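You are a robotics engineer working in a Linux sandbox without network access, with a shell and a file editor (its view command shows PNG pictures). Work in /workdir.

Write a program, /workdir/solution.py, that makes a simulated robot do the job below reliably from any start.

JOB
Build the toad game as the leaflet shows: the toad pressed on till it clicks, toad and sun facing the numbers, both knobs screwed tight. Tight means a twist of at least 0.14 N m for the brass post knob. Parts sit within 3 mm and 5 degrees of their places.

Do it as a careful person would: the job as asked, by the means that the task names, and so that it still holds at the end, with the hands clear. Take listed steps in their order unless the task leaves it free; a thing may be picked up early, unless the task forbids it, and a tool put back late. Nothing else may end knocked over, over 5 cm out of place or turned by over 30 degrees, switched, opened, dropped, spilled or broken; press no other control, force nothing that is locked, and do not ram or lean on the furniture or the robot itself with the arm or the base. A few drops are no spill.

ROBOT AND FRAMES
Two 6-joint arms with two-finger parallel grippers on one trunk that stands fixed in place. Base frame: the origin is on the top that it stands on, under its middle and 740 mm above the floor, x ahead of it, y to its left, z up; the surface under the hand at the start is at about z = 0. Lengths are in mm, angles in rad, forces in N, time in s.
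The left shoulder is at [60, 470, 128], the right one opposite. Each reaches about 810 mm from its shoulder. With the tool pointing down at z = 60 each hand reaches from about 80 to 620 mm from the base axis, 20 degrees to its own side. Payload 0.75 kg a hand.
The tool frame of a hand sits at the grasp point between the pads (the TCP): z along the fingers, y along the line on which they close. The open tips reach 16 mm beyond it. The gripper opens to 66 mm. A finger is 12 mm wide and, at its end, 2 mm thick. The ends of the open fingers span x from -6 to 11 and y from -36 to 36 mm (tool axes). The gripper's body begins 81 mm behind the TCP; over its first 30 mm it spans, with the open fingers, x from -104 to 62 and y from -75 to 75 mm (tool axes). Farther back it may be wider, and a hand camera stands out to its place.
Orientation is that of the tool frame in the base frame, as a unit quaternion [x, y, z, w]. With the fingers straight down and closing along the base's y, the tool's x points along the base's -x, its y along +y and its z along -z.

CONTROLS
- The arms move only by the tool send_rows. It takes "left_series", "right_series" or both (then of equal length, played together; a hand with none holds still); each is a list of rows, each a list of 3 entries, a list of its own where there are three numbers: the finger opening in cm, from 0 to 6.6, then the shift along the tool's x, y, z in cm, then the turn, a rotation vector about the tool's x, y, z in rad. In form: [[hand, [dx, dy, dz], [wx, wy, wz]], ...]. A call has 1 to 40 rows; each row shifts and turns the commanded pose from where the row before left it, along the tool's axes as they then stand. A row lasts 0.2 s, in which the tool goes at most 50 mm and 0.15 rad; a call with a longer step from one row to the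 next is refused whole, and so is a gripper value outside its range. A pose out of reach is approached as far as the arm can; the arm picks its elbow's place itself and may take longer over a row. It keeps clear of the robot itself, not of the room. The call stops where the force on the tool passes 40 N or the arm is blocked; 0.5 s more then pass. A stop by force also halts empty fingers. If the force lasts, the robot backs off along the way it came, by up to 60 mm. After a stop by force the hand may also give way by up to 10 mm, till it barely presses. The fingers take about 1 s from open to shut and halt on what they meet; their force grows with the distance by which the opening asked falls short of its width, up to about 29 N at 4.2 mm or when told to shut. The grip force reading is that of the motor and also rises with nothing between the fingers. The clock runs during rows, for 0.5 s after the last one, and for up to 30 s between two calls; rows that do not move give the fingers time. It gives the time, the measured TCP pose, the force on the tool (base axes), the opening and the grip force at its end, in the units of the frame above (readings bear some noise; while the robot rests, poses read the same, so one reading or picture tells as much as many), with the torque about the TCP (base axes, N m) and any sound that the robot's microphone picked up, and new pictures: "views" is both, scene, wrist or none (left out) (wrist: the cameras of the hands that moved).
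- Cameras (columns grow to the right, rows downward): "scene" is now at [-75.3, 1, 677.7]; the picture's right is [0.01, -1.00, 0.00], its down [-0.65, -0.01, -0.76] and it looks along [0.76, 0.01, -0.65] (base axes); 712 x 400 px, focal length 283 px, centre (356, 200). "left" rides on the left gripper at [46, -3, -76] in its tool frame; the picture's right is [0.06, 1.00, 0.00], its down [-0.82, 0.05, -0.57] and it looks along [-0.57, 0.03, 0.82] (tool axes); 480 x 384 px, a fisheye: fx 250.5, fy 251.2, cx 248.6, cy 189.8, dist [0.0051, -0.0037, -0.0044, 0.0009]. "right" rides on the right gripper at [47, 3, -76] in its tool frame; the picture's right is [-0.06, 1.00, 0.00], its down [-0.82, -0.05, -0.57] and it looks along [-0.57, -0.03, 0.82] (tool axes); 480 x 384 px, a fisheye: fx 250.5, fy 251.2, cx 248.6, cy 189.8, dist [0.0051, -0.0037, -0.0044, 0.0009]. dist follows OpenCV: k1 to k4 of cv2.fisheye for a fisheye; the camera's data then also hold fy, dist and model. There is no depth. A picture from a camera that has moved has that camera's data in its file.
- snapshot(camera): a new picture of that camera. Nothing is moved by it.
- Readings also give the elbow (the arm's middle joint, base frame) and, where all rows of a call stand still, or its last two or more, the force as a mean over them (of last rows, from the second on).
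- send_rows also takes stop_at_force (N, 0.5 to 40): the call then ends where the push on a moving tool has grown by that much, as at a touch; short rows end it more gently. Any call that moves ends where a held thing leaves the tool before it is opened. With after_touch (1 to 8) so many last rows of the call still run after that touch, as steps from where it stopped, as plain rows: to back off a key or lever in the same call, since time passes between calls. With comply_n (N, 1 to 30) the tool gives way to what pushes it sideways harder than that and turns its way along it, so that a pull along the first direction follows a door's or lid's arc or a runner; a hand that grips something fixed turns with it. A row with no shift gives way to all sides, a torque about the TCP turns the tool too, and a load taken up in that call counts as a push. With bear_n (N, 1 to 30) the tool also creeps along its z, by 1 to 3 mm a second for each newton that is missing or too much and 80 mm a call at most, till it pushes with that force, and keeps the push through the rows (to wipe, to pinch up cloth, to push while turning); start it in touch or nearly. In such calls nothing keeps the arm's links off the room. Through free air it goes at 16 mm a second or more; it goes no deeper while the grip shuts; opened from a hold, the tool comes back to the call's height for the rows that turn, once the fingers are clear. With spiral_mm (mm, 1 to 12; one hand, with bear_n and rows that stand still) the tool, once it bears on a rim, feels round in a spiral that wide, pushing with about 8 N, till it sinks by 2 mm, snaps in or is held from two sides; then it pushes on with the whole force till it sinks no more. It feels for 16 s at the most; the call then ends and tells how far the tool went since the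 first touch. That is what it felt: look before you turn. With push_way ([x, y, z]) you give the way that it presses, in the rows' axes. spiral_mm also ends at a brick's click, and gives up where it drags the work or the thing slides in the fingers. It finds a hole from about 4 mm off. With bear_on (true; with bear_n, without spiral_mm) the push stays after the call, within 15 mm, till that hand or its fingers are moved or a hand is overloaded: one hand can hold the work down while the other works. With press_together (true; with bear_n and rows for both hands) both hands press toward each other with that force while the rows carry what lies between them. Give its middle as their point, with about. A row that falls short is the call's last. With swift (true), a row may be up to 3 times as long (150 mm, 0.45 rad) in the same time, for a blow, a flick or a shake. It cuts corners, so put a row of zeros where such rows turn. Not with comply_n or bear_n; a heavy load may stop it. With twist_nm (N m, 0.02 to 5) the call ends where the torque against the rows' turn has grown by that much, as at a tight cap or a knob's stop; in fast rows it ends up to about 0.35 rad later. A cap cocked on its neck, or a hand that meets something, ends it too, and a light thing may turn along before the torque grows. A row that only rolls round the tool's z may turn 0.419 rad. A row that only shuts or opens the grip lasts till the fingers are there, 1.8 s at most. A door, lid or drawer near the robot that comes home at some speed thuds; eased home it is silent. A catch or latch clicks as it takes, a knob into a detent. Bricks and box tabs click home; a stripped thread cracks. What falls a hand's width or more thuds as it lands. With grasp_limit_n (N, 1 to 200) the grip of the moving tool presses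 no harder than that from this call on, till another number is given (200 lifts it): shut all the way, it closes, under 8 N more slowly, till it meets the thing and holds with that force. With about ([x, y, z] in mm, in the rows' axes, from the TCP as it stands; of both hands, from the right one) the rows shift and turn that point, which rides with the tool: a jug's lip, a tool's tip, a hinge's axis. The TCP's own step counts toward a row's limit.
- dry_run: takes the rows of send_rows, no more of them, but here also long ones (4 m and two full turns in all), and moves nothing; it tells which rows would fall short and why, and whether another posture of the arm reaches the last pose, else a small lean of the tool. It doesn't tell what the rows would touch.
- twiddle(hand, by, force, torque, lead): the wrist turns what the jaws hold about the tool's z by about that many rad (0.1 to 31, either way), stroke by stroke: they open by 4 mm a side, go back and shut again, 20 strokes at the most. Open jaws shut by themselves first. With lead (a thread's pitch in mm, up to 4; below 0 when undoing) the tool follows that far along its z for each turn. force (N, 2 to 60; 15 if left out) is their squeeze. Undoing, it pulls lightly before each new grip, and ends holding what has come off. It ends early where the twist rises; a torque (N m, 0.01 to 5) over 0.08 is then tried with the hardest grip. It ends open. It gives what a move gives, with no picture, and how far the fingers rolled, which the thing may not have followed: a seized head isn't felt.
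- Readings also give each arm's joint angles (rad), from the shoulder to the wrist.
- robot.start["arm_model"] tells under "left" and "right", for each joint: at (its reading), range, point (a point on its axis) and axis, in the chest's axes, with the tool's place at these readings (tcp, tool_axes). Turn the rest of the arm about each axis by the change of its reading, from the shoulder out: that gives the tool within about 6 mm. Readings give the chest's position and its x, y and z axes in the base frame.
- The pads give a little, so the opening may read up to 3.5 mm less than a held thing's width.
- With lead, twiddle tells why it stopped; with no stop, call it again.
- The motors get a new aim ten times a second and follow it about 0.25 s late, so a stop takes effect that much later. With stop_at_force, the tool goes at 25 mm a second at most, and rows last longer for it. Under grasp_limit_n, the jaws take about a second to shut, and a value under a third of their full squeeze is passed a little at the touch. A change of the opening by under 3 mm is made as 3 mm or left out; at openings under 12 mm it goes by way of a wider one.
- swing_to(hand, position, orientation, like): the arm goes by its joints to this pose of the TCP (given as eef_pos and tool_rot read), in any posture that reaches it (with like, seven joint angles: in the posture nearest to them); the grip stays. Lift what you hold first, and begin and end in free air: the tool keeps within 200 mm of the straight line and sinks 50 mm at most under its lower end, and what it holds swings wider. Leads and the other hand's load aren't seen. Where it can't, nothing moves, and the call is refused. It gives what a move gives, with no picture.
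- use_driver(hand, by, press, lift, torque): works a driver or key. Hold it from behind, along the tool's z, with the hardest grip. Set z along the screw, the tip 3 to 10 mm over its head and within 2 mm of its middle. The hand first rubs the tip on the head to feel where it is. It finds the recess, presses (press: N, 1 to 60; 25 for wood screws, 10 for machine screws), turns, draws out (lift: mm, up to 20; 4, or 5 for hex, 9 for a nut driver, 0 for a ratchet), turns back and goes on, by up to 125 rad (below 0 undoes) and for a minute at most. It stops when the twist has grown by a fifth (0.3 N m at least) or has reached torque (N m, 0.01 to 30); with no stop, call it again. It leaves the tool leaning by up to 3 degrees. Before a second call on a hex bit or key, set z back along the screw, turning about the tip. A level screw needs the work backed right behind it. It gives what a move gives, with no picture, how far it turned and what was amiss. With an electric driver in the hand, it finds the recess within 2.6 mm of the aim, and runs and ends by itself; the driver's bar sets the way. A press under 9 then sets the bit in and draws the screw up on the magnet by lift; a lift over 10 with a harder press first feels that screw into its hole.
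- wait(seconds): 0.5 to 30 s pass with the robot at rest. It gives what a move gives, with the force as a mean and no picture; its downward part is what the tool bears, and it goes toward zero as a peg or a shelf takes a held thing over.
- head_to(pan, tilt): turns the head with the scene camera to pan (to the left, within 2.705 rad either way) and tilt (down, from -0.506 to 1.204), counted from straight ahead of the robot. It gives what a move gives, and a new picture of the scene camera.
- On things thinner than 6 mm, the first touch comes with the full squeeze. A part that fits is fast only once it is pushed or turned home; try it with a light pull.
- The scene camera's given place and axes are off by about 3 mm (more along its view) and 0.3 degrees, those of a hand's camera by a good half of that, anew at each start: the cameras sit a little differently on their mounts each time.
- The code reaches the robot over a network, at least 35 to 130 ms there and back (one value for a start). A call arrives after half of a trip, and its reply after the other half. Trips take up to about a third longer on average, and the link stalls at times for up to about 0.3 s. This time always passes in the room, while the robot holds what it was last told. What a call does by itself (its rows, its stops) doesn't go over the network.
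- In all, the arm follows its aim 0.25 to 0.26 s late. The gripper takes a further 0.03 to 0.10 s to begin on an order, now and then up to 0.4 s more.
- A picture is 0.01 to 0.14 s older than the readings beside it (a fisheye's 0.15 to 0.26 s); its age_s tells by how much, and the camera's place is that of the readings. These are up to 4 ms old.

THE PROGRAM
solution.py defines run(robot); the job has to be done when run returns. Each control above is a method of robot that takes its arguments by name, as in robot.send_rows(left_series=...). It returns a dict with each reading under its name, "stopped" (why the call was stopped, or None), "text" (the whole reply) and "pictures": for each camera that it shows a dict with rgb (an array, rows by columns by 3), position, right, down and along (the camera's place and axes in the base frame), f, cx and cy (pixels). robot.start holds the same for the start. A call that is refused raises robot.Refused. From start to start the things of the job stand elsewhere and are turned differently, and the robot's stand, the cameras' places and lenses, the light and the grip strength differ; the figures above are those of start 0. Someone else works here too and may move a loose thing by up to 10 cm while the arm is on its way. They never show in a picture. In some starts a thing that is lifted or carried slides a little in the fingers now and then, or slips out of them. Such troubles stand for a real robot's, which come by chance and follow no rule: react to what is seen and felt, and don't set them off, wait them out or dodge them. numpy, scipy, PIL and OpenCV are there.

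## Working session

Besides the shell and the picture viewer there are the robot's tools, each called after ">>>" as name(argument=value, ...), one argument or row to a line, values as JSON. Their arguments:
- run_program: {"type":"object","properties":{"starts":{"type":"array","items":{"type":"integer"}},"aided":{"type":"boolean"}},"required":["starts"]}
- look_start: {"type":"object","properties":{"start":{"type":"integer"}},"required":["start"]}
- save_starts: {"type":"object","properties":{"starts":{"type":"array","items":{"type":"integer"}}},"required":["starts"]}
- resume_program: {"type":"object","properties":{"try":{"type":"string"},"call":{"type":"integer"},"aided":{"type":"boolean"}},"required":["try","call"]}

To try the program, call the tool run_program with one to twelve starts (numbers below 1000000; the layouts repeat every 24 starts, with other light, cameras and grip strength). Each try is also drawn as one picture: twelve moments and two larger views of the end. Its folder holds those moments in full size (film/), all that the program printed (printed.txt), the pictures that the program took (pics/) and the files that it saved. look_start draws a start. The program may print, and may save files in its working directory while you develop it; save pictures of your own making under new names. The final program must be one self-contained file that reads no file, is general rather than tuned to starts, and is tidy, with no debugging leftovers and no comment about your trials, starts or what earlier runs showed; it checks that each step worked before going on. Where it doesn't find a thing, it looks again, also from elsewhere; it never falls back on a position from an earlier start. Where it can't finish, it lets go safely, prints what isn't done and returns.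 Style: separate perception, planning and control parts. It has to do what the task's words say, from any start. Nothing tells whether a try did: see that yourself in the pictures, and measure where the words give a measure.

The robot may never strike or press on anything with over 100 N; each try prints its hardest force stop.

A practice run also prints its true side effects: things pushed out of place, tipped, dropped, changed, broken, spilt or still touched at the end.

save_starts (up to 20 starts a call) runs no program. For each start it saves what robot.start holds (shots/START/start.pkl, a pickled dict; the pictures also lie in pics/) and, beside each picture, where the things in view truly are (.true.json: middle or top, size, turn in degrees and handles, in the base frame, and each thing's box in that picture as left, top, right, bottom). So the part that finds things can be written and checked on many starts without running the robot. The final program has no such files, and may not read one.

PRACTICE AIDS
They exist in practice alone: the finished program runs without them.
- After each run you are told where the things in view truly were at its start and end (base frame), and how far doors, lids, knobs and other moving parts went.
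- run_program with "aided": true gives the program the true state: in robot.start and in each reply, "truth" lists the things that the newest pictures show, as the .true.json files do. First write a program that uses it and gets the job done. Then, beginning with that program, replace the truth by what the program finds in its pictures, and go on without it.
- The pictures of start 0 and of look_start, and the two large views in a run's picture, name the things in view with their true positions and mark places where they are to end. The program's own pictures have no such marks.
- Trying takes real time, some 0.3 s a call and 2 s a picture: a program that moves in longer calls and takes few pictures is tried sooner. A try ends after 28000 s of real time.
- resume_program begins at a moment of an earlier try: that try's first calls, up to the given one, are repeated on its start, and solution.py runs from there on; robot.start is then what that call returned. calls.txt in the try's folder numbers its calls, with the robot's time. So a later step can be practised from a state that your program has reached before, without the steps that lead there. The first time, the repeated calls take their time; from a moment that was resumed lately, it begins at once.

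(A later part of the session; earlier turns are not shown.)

```bash
cd /workdir; cat src/i_skills.py
```

```text
# =============================================================================
# CONTROL: skills, which join planning, motion and looking
# =============================================================================
class Skills:
    """The moves that all skills build on."""

    def __init__(self, station, planner):
        self.station, self.planner, self.scene, self.arms = station, planner, station.scene, station.arms

    def travel(self, arm, goal, make_room=True):
        """Takes an arm to a posture by a free path; the other arm is parked if it is in the way."""
        if arm.adrift:
            self.station.recentre(arm)
        path = self.planner.path(arm, goal)
        if path is None and make_room:
            self.park(self.planner.other(arm))
            path = self.planner.path(arm, goal)
        if path is None:
            raise Trouble(f"the {arm.side} arm finds no free path")
        if joint_distance(arm.posture, goal) > 150:
            arm.unlearn()
        stopped = self.station.follow({arm: np.vstack([joint_line(a, b) for a, b in zip(path, path[1:])])})
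        if stopped or joint_distance(arm.posture, goal) > 60:
            arm.adrift = True
            raise Trouble(f"the {arm.side} arm was stopped on its way")

    def park(self, arm):
        rest = arm.linkage.joints(shift(300, arm.linkage.shoulder[1], 240) @ turn(EY, math.pi))
        if joint_distance(rest, arm.posture) > 30:
            self.travel(arm, rest, make_room=False)

    def make_room(self, arm, poses, gap):
        """Parks the other arm if it is empty and nearer than a gap to where this one is to go."""
        other = self.planner.other(arm)
        if other.load is None and self.planner.elbow_room(arm, poses) < gap:
            self.park(other)

    def approach(self, arm, T, *later):
        """Takes a hand to a pose from which it will go straight on to later ones."""
        self.make_room(arm, later, 16)
        self.travel(arm, arm.posture_for(T))

    def glide_to(self, arm, T, pace=16.0):
        self.make_room(arm, [T], min(5, self.planner.elbow_room(arm, [arm.T]) - 1))
        if self.station.follow({arm: self.station.line(arm, T)}, pace):
            raise Trouble(f"the {arm.side} hand met something")

    def open_wide(self, arm):
        """Takes the fingers of an empty hand out of its camera's way."""
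        if arm.load is None and arm.asked < OPEN and self.planner.obstacles(arm).clearance(Figure(arm.linkage, OPEN), arm.posture)[0] > 4:
            self.station.set_fingers([arm], OPEN)

    def look_at(self, arm, thing, target, views, later=()):
        """Adds a view of a thing, from a new side of a point, to earlier ones, if the arm gets there."""
        self.open_wide(arm)
        posture = self.planner.watch_post(arm, thing, target, views, later)
        if posture is not None:
            self.travel(arm, posture, make_room=not thing.held)
            views.append(self.station.look(arm))
            self.scene.refine(views, COARSE_FIT)

    def let_go(self, arm, spot=None):
        """Opens a hand and draws it back; its load stays on a spot, or with the other hand."""
        thing, arm.load = arm.load, None
        if spot is not None:
            thing.pass_to(spot.base, LEANING)
        self.station.relax(arm)
        self.station.set_fingers([arm], min(max(arm.asked, arm.opening + 14 * (arm.asked == 0)), OPEN))
        self.glide_to(arm, arm.T @ shift(z=-BACK_OFF))

    def withdraw(self, arm):
        """Takes a hand out from among the things, after something has gone wrong."""
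        if arm.load is not None:
            self.station.relax(arm)
            if self.planner.obstacles().clearance(arm.figure(), arm.posture)[0] < 8:
                self.glide_to(arm, moved(arm.T, self.planner.rise(arm) * EZ), pace=8.0)
        elif arm.asked == 0 or self.planner.obstacles(arm).clearance(arm.figure(), arm.posture)[0] < 12:
            self.let_go(arm)


class Scout(Skills):
    """Finds the things."""
    HEAD_TILT = 0.93

    def survey(self):
        """Finds the large things, learns the robot's own errors from them, and looks for the small ones; returns all parts."""
        views = self.calibrate(self.overview())
        parts = self.scene.all("deck", *RACKS)
        for kinds in (("toad", "wheel", "knob", "knob"), ("bridge", "bridge")):
            area, things = HAUNTS[kinds[0]], [Thing(kind) for kind in kinds]
            near = [view for view in views if view.shows_well(self.scene.spots(*area, 20)).mean() > 0.2]
            for thing in self.seek(things, area, near):
                thing.put(shift(*np.mean(area, axis=1)))
            parts += things
        return parts

    def overview(self):
        """Finds the large things in a view of the scene camera; if that fails, with the arms aside and the head turned otherwise."""
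        for pan, tilt in ((0.0, 0.0), (0.0, -0.08), (0.12, 0.05), (-0.12, 0.05)):
            self.station.order("head_to", pan=pan, tilt=self.HEAD_TILT + tilt)
            view = self.station.look()
            try:
                self.scene.find_large_things(view)
                return view
            except Trouble as trouble:
                print(f"Trouble: {trouble}.")
            for arm in self.arms:
                self.travel(arm, arm.linkage.joints(shift(250, arm.linkage.shoulder[1], 340) @ turn(EY, math.pi)))
        raise Trouble("the large things were not found")

    def calibrate(self, overview):
        """Finds the errors of the joint readings and of the cameras' places from views of the large things."""
        views, cabinet = [overview], self.scene.one("cabinet")
        loose = {thing.link: FLAT for thing in self.scene.all(*FURNITURE)}
        loose[overview.chain[1]] = (4.0, 0.4)
        for arm, tray in zip(self.arms, self.scene.all("board tray") + self.scene.all("deck")):
            loose.update({link: (1e-3, 3 * axis + 1e-4) for link, axis in zip(arm.errors, JOINT_AXES)})
            loose[arm.mount] = (0.45, 0.2)
            visited = []
            for landmark in (cabinet, cabinet, cabinet, tray, tray):
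                visited.append(self.planner.viewpoint(arm, [landmark], (250, 300), 48, unlike=visited, tries=12))
                self.travel(arm, visited[-1])
                view = self.station.look(arm)
                view.free = {arm.drift: (arm.DRIFT_MM, arm.DRIFT_DEG)}
                arm.drift.set(np.eye(4))
                if self.scene.orient(view, landmark, arm.drift, 9 if len(visited) < 4 else 5) > 0.6:
                    views.append(view)
                    if landmark is cabinet:
                        self.scene.locate(cabinet, views[1:], combos(cabinet.T, turns(EZ, 180)), SETTLED, keep=2)
                    self.scene.refine(views, COARSE_FIT[2:], loose)
            if sum(arm.mount in view.chain for view in views) < 3:
                raise Trouble(f"the {arm.side} hand's camera does not show the things as expected")
        self.station.head.set(overview.chain[1].T)
        return views

    def seek(self, things, area, views=(), fallen=False, looks=4):
        """Looks over an area, from more and more places, till some things are found; returns those that are not."""
        views, missing, unseen = list(views), list(things), self.scene.spots(*area, 20)
        for _ in range(looks):
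            for view in views:
                unseen = unseen[~view.shows_well(unseen)]
            unseen = unseen if len(unseen) > 5 else self.scene.spots(*area, 20)
            arm = self.arms[int(unseen[:, 1].mean() < 0)]
            posture = self.planner.outlook(arm, unseen)
            if posture is None or not missing:
                break
            self.open_wide(arm)
            self.travel(arm, posture)
            views.append(self.station.look(arm))
            self.scene.refine(views[-1:], COARSE_FIT)
            missing = [thing for thing in missing if not self.discover(thing, area, views, fallen)]
        return missing

    def discover(self, thing, area, views, fallen):
        """Searches views for a thing; one that may lie anyhow has to show in a close view too."""
        found = self.scene.search(thing, views, self.scene.spots(*area, 5), fallen)
        if found and fallen:
            try:
                self.look_at(self.arms[int(thing.middle[1] < 0)], thing, thing.middle, views)
            finally:
                self.scene.forget(thing)
            found = self.scene.search(thing, views, self.scene.spots(*area, 5), fallen)
        return found

    def find_again(self, thing):
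        """Looks for a lost thing round the place where it was last, and then all over the table."""
        near = np.clip(thing.middle[:2, None] + (-130, 130), TABLE[:, :1], TABLE[:, 1:])
        tiles = itertools.product(*(zip(cuts, cuts[1:]) for cuts in (np.linspace(*TABLE[0], 3), np.linspace(*TABLE[1], 5))))
        areas = [near, *sorted(tiles, key=lambda tile: norm(np.mean(tile, axis=1) - thing.middle[:2]))]
        for k, area in enumerate(areas):
            if not self.seek([thing], area, [] if thing.kind in SMALL else [self.station.look()], True, 2 if k else 4):
                return
        raise Trouble(f"the {thing.kind} was not found")

    def check_table(self):
        """Makes sure that the large things stand where they are thought to, and finds those again that do not."""
        def doubtful(view):
            self.scene.refine([view], COARSE_FIT)
            return [thing for thing in self.scene.all(*FURNITURE, "leaflet") if self.scene.evidence([view], thing)[0] < 0.5]

        if doubtful(self.station.look()):
            for arm in self.arms:
                self.park(arm)
            view = self.station.look()
            for thing in doubtful(view):
                if not self.scene.find_near(thing, view) and thing.kind == "cabinet":
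                    raise Trouble("the cabinet was lost from sight")


class Hauler(Skills):
    """Slides the cabinet over the table."""
    MOST_LEAD, MOST_CREEP = np.array([25, 25, 0, 0, 0, 14 * DEG]), 10.0

    def haul(self, track):
        """Moves the hands, which hold the cabinet, along a track, led by as much as it trails, till a post has crept in the fingers."""
        station, cabinet = self.station, self.scene.one("cabinet")
        planned = [inv(track[0]) @ arm.linkage.tool(arm.posture) for arm in self.arms]
        holds = first = np.array([inv(cabinet.T) @ arm.T for arm in self.arms])
        course, lead = track[:1], np.zeros(6)
        for stretch in np.array_split(track[1:], math.ceil((len(track) - 1) / 4)):
            course = np.vstack([course[-1:], stretch @ step_pose(lead)])
            stopped = station.follow({arm: arm.linkage.joints(course @ hold, limited=False) for arm, hold in zip(self.arms, planned)}, 16, free=False)
            middle = blend(*[arm.T for arm in self.arms] @ inv(holds), 0.5)
            cabinet.put(flat(*middle[:2, 3], yaw_of(middle)))
            self.scene.refine([station.look(arm) for arm in self.arms], COARSE_FIT, {cabinet.link: FLAT})
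            holds = np.array([inv(cabinet.T) @ arm.T for arm in self.arms])
            lead = np.clip(lead + 0.8 * step_between(cabinet.T, stretch[-1]), -self.MOST_LEAD, self.MOST_LEAD)
            if stopped or np.abs(holds - first)[:, :2, 3].max() > self.MOST_CREEP:
                break
        for arm in self.arms:
            station.recentre(arm)

    def drag(self, track, grips):
        """Slides the cabinet along a track by two of its posts."""
        station, cabinet = self.station, self.scene.one("cabinet")
        hands = list(zip(self.arms, grips))
        station.set_fingers(self.arms, POST_OPENING)
        for arm, grip in hands:
            self.travel(arm, arm.posture_for(moved(cabinet.T @ grip, POST_RISE * EZ)))
        views = [station.look(arm) for arm in self.arms]
        self.scene.refine(views, COARSE_FIT)
        if self.scene.evidence(views, cabinet)[0] < 0.55:
            return
        for rise in (POST_RISE - 5, POST_RISE - 15, 0):
            goals = {arm: arm.posture_for(moved(cabinet.T @ grip, rise * EZ)) for arm, grip in hands}
            stopped = station.follow({arm: np.linspace(arm.posture, goal, 8) for arm, goal in goals.items()}, 12)
            if stopped or rise == 0 and any(gap_between(arm.linkage.tool(goal), arm.linkage.tool(arm.posture))[0] > 8 for arm, goal in goals.items()):
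                raise Trouble("a hand met the cabinet")
        station.set_fingers(self.arms, 0)
        if all(17 < arm.opening < 30 for arm in self.arms):
            self.haul(track)
        station.set_fingers(self.arms, POST_OPENING)
        station.follow({arm: np.linspace(arm.posture, arm.posture_for(moved(arm.T, POST_RISE * EZ)), 8) for arm in self.arms}, 16)

    def place_cabinet(self, goal):
        """Slides the cabinet to a pose, in as many pulls as that takes."""
        cabinet = self.scene.one("cabinet")
        for _ in range(10):
            distance, angle = gap_between(cabinet.T, goal)
            if distance < 9 and angle < 4 * DEG:
                return
            self.drag(*self.planner.next_pull(goal))
            view = self.station.look()
            if not self.scene.find_near(cabinet, view):
                raise Trouble("the cabinet was lost from sight")
            self.scene.refine([view], COARSE_FIT, {thing.link: FLAT for thing in self.scene.all(*FURNITURE)})
        raise Trouble("the cabinet did not come to its place")


class Fitter(Skills):
    """Takes the parts and builds them in."""
    ASIDES = np.array([(0, 0, 0)] * 2 + [(side * x, side * y, 0) for x, y in ((0, 0.9), (0.9, 0.4), (0, 1.8), (1.8, -0.4)) for side in SIGNS])

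    def check_sight(self, thing, views):
        """Fits a thing, and what is round it, to new views; it must show about where it is thought to be."""
        self.scene.refine(views, COARSE_FIT)
        edges = self.scene.evidence(views, thing)[0]
        if edges < 0.75 if thing.held else edges < 0.6 and thing.kind in SMALL:
            (self.scene.find_in_hand if thing.held else self.scene.find_close_by)(thing, views)
            self.scene.refine(views)
        edges, colours = self.scene.evidence(views, thing)
        return edges > 0.5 and edges + 0.5 * colours > 0.72

    def miss(self, thing, what):
        """The trouble with a thing that was not there to be taken; one that lies about counts as lost."""
        if not thing.held:
            self.scene.forget(thing)
        return Trouble(f"the {thing.kind} {what}")

    def take(self, thing, hold):
        """Closes a hand on a thing, looking at it twice on the way in."""
        arm, grasp, station, views, planned = hold.arm, hold.grasp, self.station, [], Spot(None, thing.T)
        station.set_fingers([arm], grasp.gape)
        self.approach(arm, thing.T @ grasp.pose @ shift(z=-BACK_OFF), thing.T @ grasp.pose)
        for back in (22, 0):
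            views.append(station.look(arm))
            if not self.check_sight(thing, views) or not self.scene.evidence(views[-1:], thing)[0] > 0.4:
                raise self.miss(thing, "is not where it was")
            if not thing.held and thing.kind in SMALL and np.abs(planned.misses(thing)[:, :2]).max() > 9:
                raise Trouble(f"the {thing.kind} lies otherwise than planned")
            miss = station.settle(arm, thing.T @ grasp.pose @ shift(z=-back), tolerance=1.5 if back else 0.8, tries=1 if back else 4)
        if miss > station.BLOCKED_MM:
            thing.failed_grasps.append(grasp.pose)
            raise Trouble(f"the hand did not get round the {thing.kind}")
        station.set_fingers([arm], 0)
        if not 0.7 * grasp.width - 1.2 < arm.opening < grasp.width + 7:
            thing.failed_grasps.append(grasp.pose)
            station.set_fingers([arm], max(grasp.gape, min(arm.opening + 8, OPEN)))
            self.let_go(arm)
            raise self.miss(thing, "was not gripped")
        aside = (arm.T @ shift(y=apply(inv(arm.T) @ thing.T @ grasp.pose, PAD)[1]))[:3, 3] - arm.T[:3, 3]
        thing.put(moved(thing.T, -aside))
        thing.pass_to(Grip(arm), FAST)
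        thing.carrier.square_up(thing)
        arm.load = thing

    def lift(self, arm):
        """Raises a hand straight up, till what it holds is clear of everything."""
        self.glide_to(arm, moved(arm.T, self.planner.rise(arm) * EZ))
        self.check_sight(arm.load, [self.station.look(arm)])

    def lower(self, thing, T, pace=4.0):
        """Lets a held thing down slowly, to where it may touch."""
        arm = thing.carrier.arm
        thing.carrier.renew()
        if self.station.follow({arm: self.station.line(arm, T)}, pace, free=False, exact=True):
            raise Trouble(f"the {thing.kind} was stopped on its way down")

    def check_room(self, thing, spot):
        """Makes sure that the hand can still bring a thing, as it now sits in the fingers, down on a spot."""
        if not self.planner.has_room(thing.carrier.arm, spot.tool(thing, 0)):
            raise Trouble(f"the {thing.kind} sits askew in the hand")

    def rest(self, thing, ground):
        """Sets a held thing down."""
        arm = thing.carrier.arm
        self.approach(arm, ground.tool(thing, LIFT), ground.tool(thing, 0))
        self.observe(thing, ground, LIFT, count=1)
        self.check_room(thing, ground)
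        self.station.settle(arm, ground.tool(thing, 8), tolerance=1.5, tries=2)
        self.lower(thing, ground.tool(thing, -2.5))
        self.let_go(arm, ground)
        thing.put(moved(ground.T, (thing.middle - apply(ground.T, thing.shape.centre)) * (1, 1, 0)))
        self.scene.set_down(thing)

    def put_away(self, arm):
        """Lets a load down on the bare table, as far as the hand gets, and lets go; how it then lies is not known."""
        thing, spot = arm.load, self.planner.free_spot(arm)
        height = next((height for height in span(0, 60, 3) if self.planner.has_room(arm, spot.tool(thing, height - 6))), 60)
        self.approach(arm, spot.tool(thing, height + LIFT), spot.tool(thing, height))
        self.glide_to(arm, spot.tool(thing, height), pace=6.0)
        self.scene.forget(thing)
        self.let_go(arm)

    def hand_over(self, thing, T, taker):
        giver = thing.carrier.arm
        self.travel(giver, giver.posture_for(T @ inv(thing.in_hand)))
        self.take(thing, taker)
        self.let_go(giver)

    def observe(self, thing, spot, height, count=2):
        """Views of a held thing over its place: through its own hand's camera, and through the other's from so many sides."""
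        arm = thing.carrier.arm
        views = [self.station.look(arm)]
        self.check_sight(thing, views)
        later = [arm.posture_for(spot.tool(thing, 0) @ shift(z=-back)) for back in (0, BACK_OFF)]
        for _ in range(count):
            self.look_at(self.planner.other(arm), thing, apply(spot.T, height * EZ), views, later)
        if not self.check_sight(thing, views):
            raise Trouble(f"the {thing.kind} has shifted in the hand")
        if spot.base is not None and self.scene.evidence(views, spot.base)[0] < 0.45:
            raise Trouble(f"the {spot.base.kind} is not where it was")
        return views

    def watch(self, thing, earlier=()):
        """Looks through both hands' cameras, and fits what shows to these and to earlier views; returns the views that hold."""
        views = [self.station.look(arm) for arm in self.arms]
        self.scene.refine([*earlier, *views], COARSE_FIT[1:])
        if not thing.held or self.scene.evidence(views, thing)[0] > 0.48:
            return [*earlier, *views]
        if not self.check_sight(thing, views):
            raise Trouble(f"the {thing.kind} has shifted in the hand")
        return views

    def aim(self, thing, spot, height, views, aside):
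        """Brings a held thing to a height over its place, as the cameras see it; returns the views so far."""
        for _ in range(4):
            self.check_room(thing, spot)
            self.station.settle(thing.carrier.arm, spot.tool(thing, height, aside), tolerance=0.55, tries=6)
            views = self.watch(thing, views)
            if np.abs(spot.misses(thing)[:, :2] - aside[:2]).max() < 0.9:
                break
        return views

    def pass_lip(self, thing, spot, lip, views):
        """Lowers a held thing past a height at which it may catch; where it does, it is raised and aimed anew."""
        arm = thing.carrier.arm
        for aside in self.ASIDES:
            views = self.aim(thing, spot, lip + 3, views, aside)
            self.lower(thing, spot.tool(thing, lip - 7, aside))
            views = self.watch(thing)
            if spot.misses(thing)[:, 2].max() < lip - 3.5:
                return views
            self.glide_to(arm, spot.tool(thing, lip + 6), pace=8.0)
        raise Trouble(f"the {thing.kind} does not go in")

    def insert(self, thing, spot, lips):
        """Brings a held thing into its place, past the heights at which it may catch."""
        arm = thing.carrier.arm
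        self.approach(arm, spot.tool(thing, lips[0] + 15), spot.tool(thing, 0))
        self.station.settle(arm, spot.tool(thing, lips[0] + 15), tolerance=1.5, tries=3)
        views = self.observe(thing, spot, lips[0] + 5)
        for lip in lips:
            views = self.pass_lip(thing, spot, lip, views)
        self.lower(thing, spot.tool(thing, 3.0 if thing.kind == "knob" else -2.5), pace=6.0)
        if spot.misses(thing)[:, 2].max() > 11:
            raise Trouble(f"the {thing.kind} stuck on its way in")

    def check_seat(self, thing, spot):
        """Looks whether a part that was let go sits in its place; it is then taken as built in."""
        views = self.watch(thing)
        self.scene.locate(thing, views, np.array([thing.T, spot.T]), LEANING, keep=2)
        if not self.check_sight(thing, views):
            raise self.miss(thing, "is not where it was let go")
        if not spot.seats(thing):
            raise Trouble(f"the {thing.kind} does not sit in its place")
        thing.pin(Spot(spot.base, thing.T) if thing.kind == "wheel" else spot)

    def fetch(self, thing, step, place, bearer=None):
        """Gets a part, by whatever legs that takes, into a hand that can put it into a place, or into a bearer's; returns the spot."""
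        base, last_way = self.scene.one(step.base), None
        for _ in range(12):
            route = Router(self.planner, thing, base.T @ place, step.lips[0]).route(last_way)
            if route.cost == math.inf:
                if thing.held:
                    self.put_away(thing.carrier.arm)
                raise Trouble(f"there is no way to bring the {thing.kind} to its place")
            if not thing.held:
                self.take(thing, route.hold)
                self.lift(route.hold.arm)
                continue
            if route.way == "fit" or route.way == "rest" and route.hold.arm is bearer:
                return Spot(base, route.target)
            if route.way == "rest":
                self.rest(thing, Spot(self.scene.ground(route.target[None, :3, 3])[1][0], route.target))
            else:
                self.hand_over(thing, route.target, route.taker)
            last_way = route.way
        raise Trouble(f"the {thing.kind} did not get into a hand that can fit it")


class Fastener(Skills):
    """Presses the toad on and screws the knobs down."""
    KNOB_GAPE, KNOB_GRIP_Z, THREAD_Z, TIGHT_NM, FLAT_TO_FLAT = 38.0, 20.5, 6.0, 0.21, 45 * DEG

    def clicked(self):
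        return any(word in self.station.sounds for word in ("snap", "click"))

    def press_toad(self, toad):
        """Presses on the toad's back with the fingertips till it clicks."""
        station = self.station
        arm, tool = self.planner.press_post(toad)
        station.set_fingers([arm], 24)
        self.approach(arm, toad.T @ shift(z=30) @ tool, toad.T @ tool)
        self.scene.refine([station.look(arm)], COARSE_FIT)
        station.settle(arm, toad.T @ tool, tolerance=1.0, tries=4)
        station.bear(arm, 30)
        for depth in (26, 34, 42):
            if not self.clicked():
                station.relax(arm)
                station.follow({arm: station.line(arm, moved(arm.T, -depth * EZ))}, 3.0, free=False)
        station.relax(arm)
        station.set_fingers([arm], 40)
        self.glide_to(arm, moved(arm.T, 35 * EZ))
        if not self.clicked():
            raise Trouble("the toad did not click")

    @staticmethod
    def thread(knob, spot, height):
        """Takes a knob as standing on its stud, at a height."""
        knob.pass_to(spot.base, THREADED)
        knob.put(spot.T @ shift(z=height))

    def start_knob(self, knob, spot):
        """Gives a knob, which is held on its stud, a first turn about the stud, and opens the hand."""
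        arm = knob.carrier.arm
        angles = np.linspace(0, min(self.planner.roll_room(arm, knob, self.KNOB_GAPE)[1], 1.6), 12)
        axis = inv(arm.T) @ spot.T
        self.station.play({arm: arm.commanded @ axis @ turn(EZ, -angles[1:]) @ inv(axis)}, twist_nm=0.12)
        arm.load = None
        self.thread(knob, spot, self.THREAD_Z)
        self.station.relax(arm)
        self.station.set_fingers([arm], self.KNOB_GAPE)

    def tighten(self, arm, knob):
        """Turns on in small steps, at most from one of the knob's flats to the next; returns whether the twist rose to that of a tight knob."""
        self.station.relax(arm)
        readings = 0
        for _ in span(0, min(self.planner.roll_room(arm, knob, self.KNOB_GAPE)[1] + 0.1, self.FLAT_TO_FLAT), 0.03):
            self.station.roll(arm, 0.03, 0.03)
            readings = readings + 1 if arm.twist > self.TIGHT_NM else 0
            if readings == 2:
                return True
        return False

    def stroke(self, arm, knob, spot, gently):
        """Turns the open hand back, by only one flat of the knob for a gentle stroke, grips anew and turns on; returns whether it became tight."""
        station = self.station
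        station.roll(arm, -min(self.planner.roll_room(arm, knob, self.KNOB_GAPE)[0], self.FLAT_TO_FLAT + 0.1 if gently else math.inf), 0.41)
        views = [station.look(arm)]
        self.scene.refine(views, COARSE_FIT)
        if self.scene.evidence(views, knob)[0] < 0.4:
            self.scene.forget(knob)
            raise Trouble("the knob is not on its stud")
        height, down = spot.misses(knob)[0, 2], turn(EY, math.pi)
        station.settle(arm, knob.T @ flat(0, 0, yaw_of(inv(knob.T) @ arm.T @ down), self.KNOB_GRIP_Z) @ down, tolerance=1.2, tries=2)
        station.set_fingers([arm], 0)
        if not 20 < arm.opening < 30:
            raise Trouble("the knob was not gripped")
        station.relax(arm)
        if height > self.THREAD_Z - 0.5:
            station.play({arm: [arm.commanded @ shift(z=3)]})
        room = self.planner.roll_room(arm, knob, self.KNOB_GAPE)[1] - 0.3
        stopped = station.roll(arm, *((0.4, 0.04) if gently else (room, 0.3 if height > 3 else 0.15)), twist_nm=0.12)
        tight = bool(stopped) and self.tighten(arm, knob)
        station.relax(arm)
        station.set_fingers([arm], self.KNOB_GAPE)
        return tight and height < 2.8

    def screw(self, knob, spot):
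        """Screws a knob that stands on its stud down, till it has proved tight in two grips running."""
        arm = self.arms[int(spot.T[1, 3] < self.scene.one("cabinet").T[1, 3])]
        self.park(self.planner.other(arm))
        if norm(apply(inv(knob.T), arm.T[:3, 3]) - self.KNOB_GRIP_Z * EZ) > 15:
            tools = combos(knob.T, shift(z=self.KNOB_GRIP_Z + BACK_OFF), turns(EZ, 30), turn(EY, math.pi))
            tool = tools[np.nanargmin(np.abs(arm.linkage.joints(tools)[:, 5]))]
            self.station.set_fingers([arm], self.KNOB_GAPE)
            self.travel(arm, arm.posture_for(tool))
            self.scene.refine([self.station.look(arm)], COARSE_FIT)
            self.glide_to(arm, tool @ shift(z=BACK_OFF - 6))
        tight = False
        for _ in range(14):
            was_tight, tight = tight, self.stroke(arm, knob, spot, gently=tight)
            if was_tight and tight:
                knob.pin(spot)
                return self.let_go(arm)
        raise Trouble("the knob did not become tight")
```

```bash
cd /workdir; cat src/j_job.py; cat src/b_models.py
```

```text
# =============================================================================
# THE JOB
# =============================================================================
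class Job:
    """The leaflet's steps in their order, each tried again when something goes wrong."""
    ATTEMPTS = 8

    def __init__(self, station, planner):
        self.scene, self.station, self.planner = station.scene, station, planner
        self.scout, self.hauler, self.fitter, self.fastener = (skills(station, planner) for skills in (Scout, Hauler, Fitter, Fastener))
        self.parts, self.site, self.unfastened = [], None, None
        self.open_places = {step.kind: list(step.places) for step in STEPS}

    def persist(self, action, *arguments):
        """Tries an action till it works; after each trouble the hands are taken clear first."""
        for attempt in range(self.ATTEMPTS):
            try:
                for arm in sorted(self.station.arms, key=lambda arm: arm.load is not None) if attempt else ():
                    self.fitter.withdraw(arm)
                return action(*arguments)
            except Trouble as trouble:
                print(f"Trouble: {trouble}.")
        raise Trouble("there were too many troubles with one step")

    def survey(self):
        self.parts = self.scout.survey()
        self.site = self.planner.work_site()

    def set_cabinet(self):
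        self.scout.check_table()
        self.hauler.place_cabinet(self.site)

    def choose(self, step):
        """The part and the place of a step that are easiest to bring together now."""
        def cost(pair):
            spot = Spot(base, base.T @ pair[1])
            return 0.0 if spot.seats(pair[0]) else Router(self.planner, pair[0], spot.T, step.lips[0]).route().cost

        loose = [part for part in self.parts if part.kind == step.kind and not part.link.pinned]
        for part in loose:
            if part not in self.scene.things:
                self.scout.find_again(part)
        base = self.scene.one(step.base)
        pairs = list(itertools.product([part for part in loose if part.held] or loose, self.open_places[step.kind]))
        return min(pairs, key=cost) if len(pairs) > 1 else pairs[0]

    def put_in(self, step):
        """Puts one more part of a step into its place, unless it has dropped in there, and lets go of it."""
        distance, angle = gap_between(self.scene.one("cabinet").T, self.site)
        if (distance > 25 or angle > 10 * DEG) and self.open_places["sun board"] and not any(arm.load for arm in self.station.arms):
            self.hauler.place_cabinet(self.site)
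        part, place = self.choose(step)
        base, self.station.sounds = self.scene.one(step.base), ""
        spot = Spot(base, base.T @ place)
        if part.held or not spot.seats(part):
            spot = self.fitter.fetch(part, step, place)
            self.fitter.insert(part, spot, step.lips)
            if step.kind == "knob":
                self.fastener.start_knob(part, spot)
            else:
                self.fitter.let_go(part.carrier.arm, spot)
        if step.kind == "knob":
            self.fastener.thread(part, spot, spot.misses(part)[0, 2])
        else:
            self.fitter.check_seat(part, spot)
        self.unfastened = part, spot, place

    def build_in(self, step):
        """Builds in one more part of a step; a part that is in its place already only has to be made fast."""
        self.scout.check_table()
        if self.unfastened is None or self.unfastened[0] not in self.scene.things:
            self.unfastened = None
            self.put_in(step)
        part, spot, place = self.unfastened
        if step.kind == "toad":
            self.fastener.press_toad(part)
        elif step.kind == "knob":
            self.fastener.screw(part, spot)
        self.open_places[step.kind] = [other for other in self.open_places[step.kind] if other is not place]
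        self.unfastened = None

    def ferry(self, knob):
        """Takes a knob over the bare deck to the left arm's side, for later the boards stand in the way."""
        self.scout.check_table()
        if knob not in self.scene.things:
            self.scout.find_again(knob)
        self.fitter.fetch(knob, STEPS[-1], STEPS[-1].places[0], bearer=self.station.arms[0])
        self.fitter.rest(knob, self.planner.free_spot(knob.carrier.arm))

    def take_step(self, step):
        if step.kind == "toad":
            knobs, shoulder = [part for part in self.parts if part.kind == "knob"], self.station.arms[1].linkage.shoulder
            self.persist(self.ferry, max(knobs, key=lambda knob: norm(knob.middle - shoulder)))
        while self.open_places[step.kind]:
            self.persist(self.build_in, step)

    def build(self):
        self.persist(self.survey)
        self.persist(self.set_cabinet)
        for step in STEPS:
            self.take_step(step)

    def clear_hands(self):
        """Sets down what is held, and takes both arms aside."""
        for arm in self.station.arms:
            self.fitter.withdraw(arm)
            if arm.load is not None:
                self.fitter.put_away(arm)
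        for arm in self.station.arms:
            self.fitter.park(arm)


def run(robot):
    station = Station(robot, Scene())
    job = Job(station, Planner(station.scene, station.arms))
    for action in (job.build, functools.partial(job.persist, job.clear_hands)):
        try:
            action()
        except Trouble as trouble:
            print(f"Stopped: {trouble}.")
    undone = [f"{len(places)} x {kind}" for kind, places in job.open_places.items() if places]
    print("Not done: " + ", ".join(undone) + "." if undone else "The toad game is built.")
# =============================================================================
# MODELS: each thing stands on z = 0 of its own frame; the game's front is -y
# =============================================================================
SIGNS = (1, -1)
HALF_TURN = turn(EZ, math.pi)
FLOOR_Z, LEDGE_Z, WALL_Z, POST_Z, STUD_Z = 10.0, 58.0, 66.0, 106.0, 117.0
TRAY_Z, RIM_Z, DECK_REST_Z, WHEEL_HUB_Z = 5.0, 12.0, 23.0, 10.8
POSTS = [np.array([122.0 * a, 98.0 * b]) for a in SIGNS for b in SIGNS]
RACKS = {"sun board": (122,), "side board": (76, 30), "divider": (-16, -62)}


def cabinet_shape():
    def wood(xs, ys, zs, side=1):
        return box(np.multiply(xs, side), ys, zs, "wood")

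    solids = [wood((-100, 100), (-78, 78), (0, FLOOR_Z)), wood((-134, 134), (86.2, 110), (0, WALL_Z)),
              wood((-110.2, 110.2), (78, 86.2), (0, LEDGE_Z)), wood((-110.2, 110.2), (-110, -78), (0, 30)),
              wood((-110.2, 110.2), (-110, -86.2), (LEDGE_Z, WALL_Z))]
    upper = (WALL_Z, POST_Z)
    for side in SIGNS:
        solids += [wood(*ranges, side) for ranges in (
            ((110.2, 134), (-110, 86.2), (0, WALL_Z)), ((100, 110.2), (-86.2, 78), (0, LEDGE_Z)),
            ((110.2, 118.5), (86.2, 95.6), upper), ((125.5, 134), (86.2, 94), upper),
            ((117, 134), (94, 110), upper), ((110.2, 117), (102.6, 110), upper),
            ((110.2, 118.5), (-94, -86.2), upper), ((125.5, 134), (-94, -86.2), upper), ((110.2, 134), (-110, -94), upper))]
        for rib in ((26, 30.6), (39.6, 44)):
            solids += [wood(rib, (68.4, 78), (FLOOR_Z, 50), side), wood(rib, (-78, -68.4), (FLOOR_Z, 30), side)]
        solids.append(lathe([(2.8, POST_Z), (2.8, STUD_Z - 1.5), (1.8, STUD_Z - 0.5)], "brass", shift(124.6 * side, 101), sides=12))
    return Shape(solids, 2.5)


def deck_shape():
    peg = [(a * half, 30 + b * half, z) for a in SIGNS for b in SIGNS for half, z in ((7, 8), (7, 18.2), (5.7, 19.8))]
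    solids = [box((-109, 109), (-85, 85), (0, 8), "green"), Solid(peg, "brass")]
    for side in SIGNS:
        solids += [lathe([(2.9, 8), (2.9, 15.8), (1.9, 17)], "brass", shift(x * side, -45), sides=12) for x in (44, 96)]
        xs = (21.5 * side, 25.5 * side)
        solids.append(box(xs, (-54, -36), (8, 23.2), "brass"))
        prong = ((3.1, 23.2), (9, 23.2), (9, 33.8), (5.9, 33.8), (3.1, 28.5))
        solids += [Solid([(x, y * half - 45, z) for x in xs for y, z in prong], "brass") for half in SIGNS]
    holes = [(70 * a, 45 * b, 15.8, 0, 8) for a in SIGNS for b in SIGNS] + [(0, -45, 17.7, 0, 8)]
    return Shape(solids, 2.0, holes)


def board_shape(length, heights, colour, dome=None, prints=()):
    """A board as it shows, which is a little less than its size, for its edges are rounded."""
    solids, height = [box((-length / 2, length / 2), (-3, 3), heights, colour), *prints], heights[1]
    for angles in np.linspace(0, math.pi / 2, 13)[np.add.outer((0, 4, 8), range(5))] if dome else ():
        outline = [(side * dome[0] * math.cos(a), height + dome[1] * math.sin(a)) for a in angles for side in SIGNS]
        solids.append(prism(outline, (-3, 3), colour))
    return Shape(solids, 2.0, symmetries=() if prints else [HALF_TURN])


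def toad_shape():
    def lump(radii, centre, pitch_deg=0, colour="brass"):
        return ellipsoid(radii, colour, shift(*centre) @ turn(EX, pitch_deg * DEG))

    solids = [lathe([(22.6, 0), (22.6, 15.7)], "brass", sides=32), lump((17.4, 21.6, 13.6), (0, 3.1, 28.9), -34),
              lump((15.6, 12.7, 5.8), (0, -15, 47.2), -29), lump((14.4, 9.1, 4.8), (0, -19.8, 33.9), 19),
              lump((12, 8.9, 4.9), (0, -17, 41.4), colour="dark")]
    for side in SIGNS:
        solids += [lump((5.9, 12.2, 6.4), (16.9 * side, 7, 19.9)), lump((4.5, 4.5, 10.4), (11.7 * side, -12.8, 22)),
                   lump((4.3, 3.9, 4.2), (9.7 * side, -10.7, 52.2))]
    return Shape(solids, 2.0)


def wheel_shape():
    hub = shift(z=WHEEL_HUB_Z)
    solids = [lathe([(2.2, -31), (2.2, 31)], "chrome", hub @ turn(EY, math.pi / 2), sides=12)]
    solids += [box((-18.9, 18.9), (-13.9, 13.9), (-1.4, 1.4), "yellow", place=hub @ turn(EX, side * math.pi / 4)) for side in SIGNS]
    rolls = combos(hub, turns(EX, 90), inv(hub), turns(EZ, 180))
    return Shape(solids, 1.5, symmetries=rolls[1:], marks=[(24 * side, 0, WHEEL_HUB_Z) for side in SIGNS])


def bridge_shape():
    solids = [lathe([(7.35, 0), (7.35, 12.8)], "chrome", shift(26 * side), sides=16) for side in SIGNS]
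    angles = np.linspace(0, math.pi, 17)
    for a, b in zip(angles, angles[1:]):
        outline = [((27.6 + k) * math.cos(t), 12.1 + (22.9 + k) * math.sin(t)) for t in (a, b) for k in (-1.6, 1.6)]
        solids.append(prism(outline, (-5.9, 5.9), "chrome"))
    return Shape(solids, 1.5, symmetries=[HALF_TURN])


def knob_shape():
    dome = [(12.6 * math.cos(a), 12.1 + 6.6 * math.sin(a)) for a in np.linspace(0, 1.35, 5)]
    solids = [lathe([(12.9, 2.5), (12.9, 12.1)], "brass"), lathe(dome, "brass"), lathe([(9.4, 0), (9.4, 2.5)], "brass")]
    return Shape(solids, 1.5, symmetries=turns(EZ, 15)[1:], marks=[(0, 0, 0), (0, 0, 9)])


def tray_shape(extras):
    def outline(inset):
        return [(a * 116 + (14 - inset) * math.cos(t), b * 136 + (14 - inset) * math.sin(t))
                for k, (a, b) in enumerate(((1, 1), (-1, 1), (-1, -1), (1, -1))) for t in (k + np.linspace(0, 1, 3)) * math.pi / 2]

    outer, inner = outline(0), outline(3)
    solids = [Solid([(x, y, z) for x, y in inner for z in (0, TRAY_Z)], "grey", edges=False)]
    for k in range(len(outer)):
        solids.append(Solid([(*rim[j], z) for rim in (outer, inner) for j in (k - 1, k) for z in (0, RIM_Z)], "grey"))
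    return Shape(solids + extras, 4.0)


def leaflet_shape():
    panel = shift(0, -92, 2) @ turn(EX, -29.6 * DEG)
    solids = [box((-210, 210), (-96, 96), (0, 1.5), "paper"), box((-210, 210), (-1, 1), (0, 302), "paper", place=panel)]
    for side in SIGNS:
        strut = [(126 * side + t, y, z) for t in SIGNS for y, z in ((-88, 1.5), (84, 1.5), (28, 208))]
        solids.append(Solid(apply(inv(panel), strut), "paper", panel))
    return Shape(solids, 6.0)


def finger_solids(opening):
    """Both fingers in the tool frame."""
    def inner(z):
        return 0.089 * (16 - z)

    ends = ((-1.6, 16, 1.85), (8.3, 16, 1.85), (22.8, -56, 26.5), (-26, -56, 16))
    blade = [(x, inner(z) + t, z) for x, z, thickness in ends for t in (0, thickness)]
    lobe = [(17.5 + x, inner(z - 51) + t, z - 51) for x, z in ring(9.3, 12) for t in (0, 18)]
    root = [(x, y, z) for x in (-19, 18) for z in (-80, -58) for y in (inner(z), 25)]
    return [Solid(np.add(corners, (0, opening / 2, 0)) * (1, side, 1), "dark", edges=corners is blade)
            for corners in (blade, lobe, root) for side in SIGNS]


@functools.cache
def hand_shape(opening):
    body = [((-22, 28), (-72, 72), (-112, -80)), ((-30, 24), (-30, 30), (-225, -112)), ((-104, -30), (-23, 23), (-148, -104))]
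    return Shape(finger_solids(opening) + [box(*ranges, "dark", edges=False) for ranges in body], 3.0)


SUN = lathe([(18.5, 3), (18.5, 3.05)], "yellow", shift(z=57.5) @ turn(EX, math.pi / 2))
LUGS = [box((54 * a, 66 * a), (y + 3.6 * b, y + 9.6 * b), (TRAY_Z, 19), "pale")
        for ys in RACKS.values() for y in ys for a in SIGNS for b in SIGNS]
BARS = [box((30 * side, 40 * side), (-25, 125), (TRAY_Z, DECK_REST_Z), "pale") for side in SIGNS]
SHAPES = {
    "cabinet": cabinet_shape(), "deck": deck_shape(), "toad": toad_shape(), "wheel": wheel_shape(),
    "bridge": bridge_shape(), "knob": knob_shape(), "leaflet": leaflet_shape(),
    "divider": board_shape(153.6, (0.6, 46), "pale"), "side board": board_shape(185, (1.5, 39.2), "red", (50, 14)),
    "sun board": board_shape(232, (0.7, 39.6), "cream", (72, 66), [SUN]),
    "board tray": tray_shape(LUGS), "deck tray": tray_shape(BARS),
}
SHAPES["full board tray"] = tray_shape([Solid(solid.corners, solid.colour, shift(0, y, TRAY_Z)) for kind, ys in RACKS.items()
                                        for y in ys for solid in SHAPES[kind].solids if solid is not SUN])

# The leaflet's steps in their order: the part, what it goes on, its places there, and the heights over them at which it may catch.
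Step = collections.namedtuple("Step", "kind base places lips")
STEPS = [
    Step("divider", "cabinet", [flat(35 * side, 0, math.pi / 2, FLOOR_Z) for side in SIGNS], (48, 40, 20)),
    Step("deck", "cabinet", [shift(z=LEDGE_Z)], (48, 8)),
    Step("toad", "deck", [shift(0, 30, 8)], (12,)),
    Step("wheel", "deck", [shift(0, -45, 14.8)], (19,)),
    Step("bridge", "deck", [shift(70 * side, -45, 8) for side in SIGNS], (9,)),
    Step("sun board", "cabinet", [shift(0, 99.1, WALL_Z)], (40,)),
    Step("side board", "cabinet", [flat(122 * side, 0, math.pi / 2, WALL_Z) for side in SIGNS], (40,)),
    Step("knob", "cabinet", [shift(124.6 * side, 101, POST_Z) for side in SIGNS], (12,)),
]

# The room round the head's post, out of which the robot would steer an arm by itself.
TRUNK_SHAPE = Shape([box((-150, 90), (-250, 250), (0, 900), "dark", edges=False)], 200)
UPPER_ARM_SHAPE = Shape([box((-24, 24), (-24, 24), (0, 300), "dark", edges=False), box((-30, 90), (-42, 42), (265, 335), "dark", edges=False)], 30)
FOREARM_SHAPE = Shape([box((-half, half), (-half, half), zs, "dark", edges=False) for half, zs in ((38, (0, 80)), (24, (80, 190)), (38, (190, 330)))], 30)
OPEN, PAD = 66.0, np.array([3.0, 0.0, 8.0])
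UPPER_ARM, FOREARM, HAND = (60.0, 0.0, 300.0), 300.0, 199.7
JOINT_AXES = (EZ, EY, EY, EZ, EY, EZ)
JOINT_LOW = np.array([-2.9, -1.7, 0.6, -2.9, 0.2, -2.92])
JOINT_HIGH = np.array([2.9, 1.15, 2.95, 2.9, 2.1, 2.92])
JOINT_WEIGHT = np.array([550.0, 500.0, 400.0, 200.0, 220.0, 110.0])


class Linkage:
    """The kinematics of one arm; all methods take stacks of joint vectors or poses too."""

    def __init__(self, shoulder):
        self.shoulder = np.asarray(shoulder, float)
        mirror = -np.sign(shoulder[1])
        self.signs = np.array([mirror, 1, 1, mirror, 1, mirror])
        self.lengths = [pose(position=p) for p in (shoulder, 0 * EZ, UPPER_ARM, FOREARM * EZ, 0 * EZ, 0 * EZ)]

    def frames(self, q):
        T, frames = np.eye(4), []
        for k, axis in enumerate(JOINT_AXES):
            T = T @ self.lengths[k] @ turn(axis, self.signs[k] * q[..., k])
            frames.append(T)
        return frames + [T @ shift(z=HAND)]

    def tool(self, q):
        return self.frames(q)[-1]

    @staticmethod
    def outreach(q):
        """How far the wrist stands out from the shoulder's upright axis."""
        return UPPER_ARM[0] * np.cos(q[..., 1]) + UPPER_ARM[2] * np.sin(q[..., 1]) + FOREARM * np.sin(q[..., 1] + q[..., 2])

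    def joints(self, T, limited=True):
        """The elbow-up joint angles for tool poses; nan where there are none."""
        R = T[..., :3, :3]
        wrist = T[..., :3, 3] - HAND * R[..., 2] - self.shoulder
        upper, knee = norm(UPPER_ARM), math.atan2(UPPER_ARM[0], UPPER_ARM[2])
        cosine = (np.sum(wrist ** 2, axis=-1) - upper ** 2 - FOREARM ** 2) / (2 * upper * FOREARM)
        bend = np.arccos(np.clip(cosine, -1, 1))
        heading = np.arctan2(wrist[..., 1], wrist[..., 0])
        lean = (np.arctan2(np.hypot(wrist[..., 0], wrist[..., 1]), wrist[..., 2])
                - np.arctan2(FOREARM * np.sin(bend), upper + FOREARM * np.cos(bend)))
        M = (turn(EY, -lean - bend) @ turn(EZ, -heading))[..., :3, :3] @ R
        q = self.signs * np.stack([heading, lean - knee, bend + knee, np.arctan2(M[..., 1, 2], M[..., 0, 2]),
                                   np.arccos(np.clip(M[..., 2, 2], -1, 1)), np.arctan2(M[..., 2, 1], -M[..., 2, 0])], axis=-1)
        if limited:
            q[np.any((q < JOINT_LOW) | (q > JOINT_HIGH), axis=-1)] = np.nan
        return q
```

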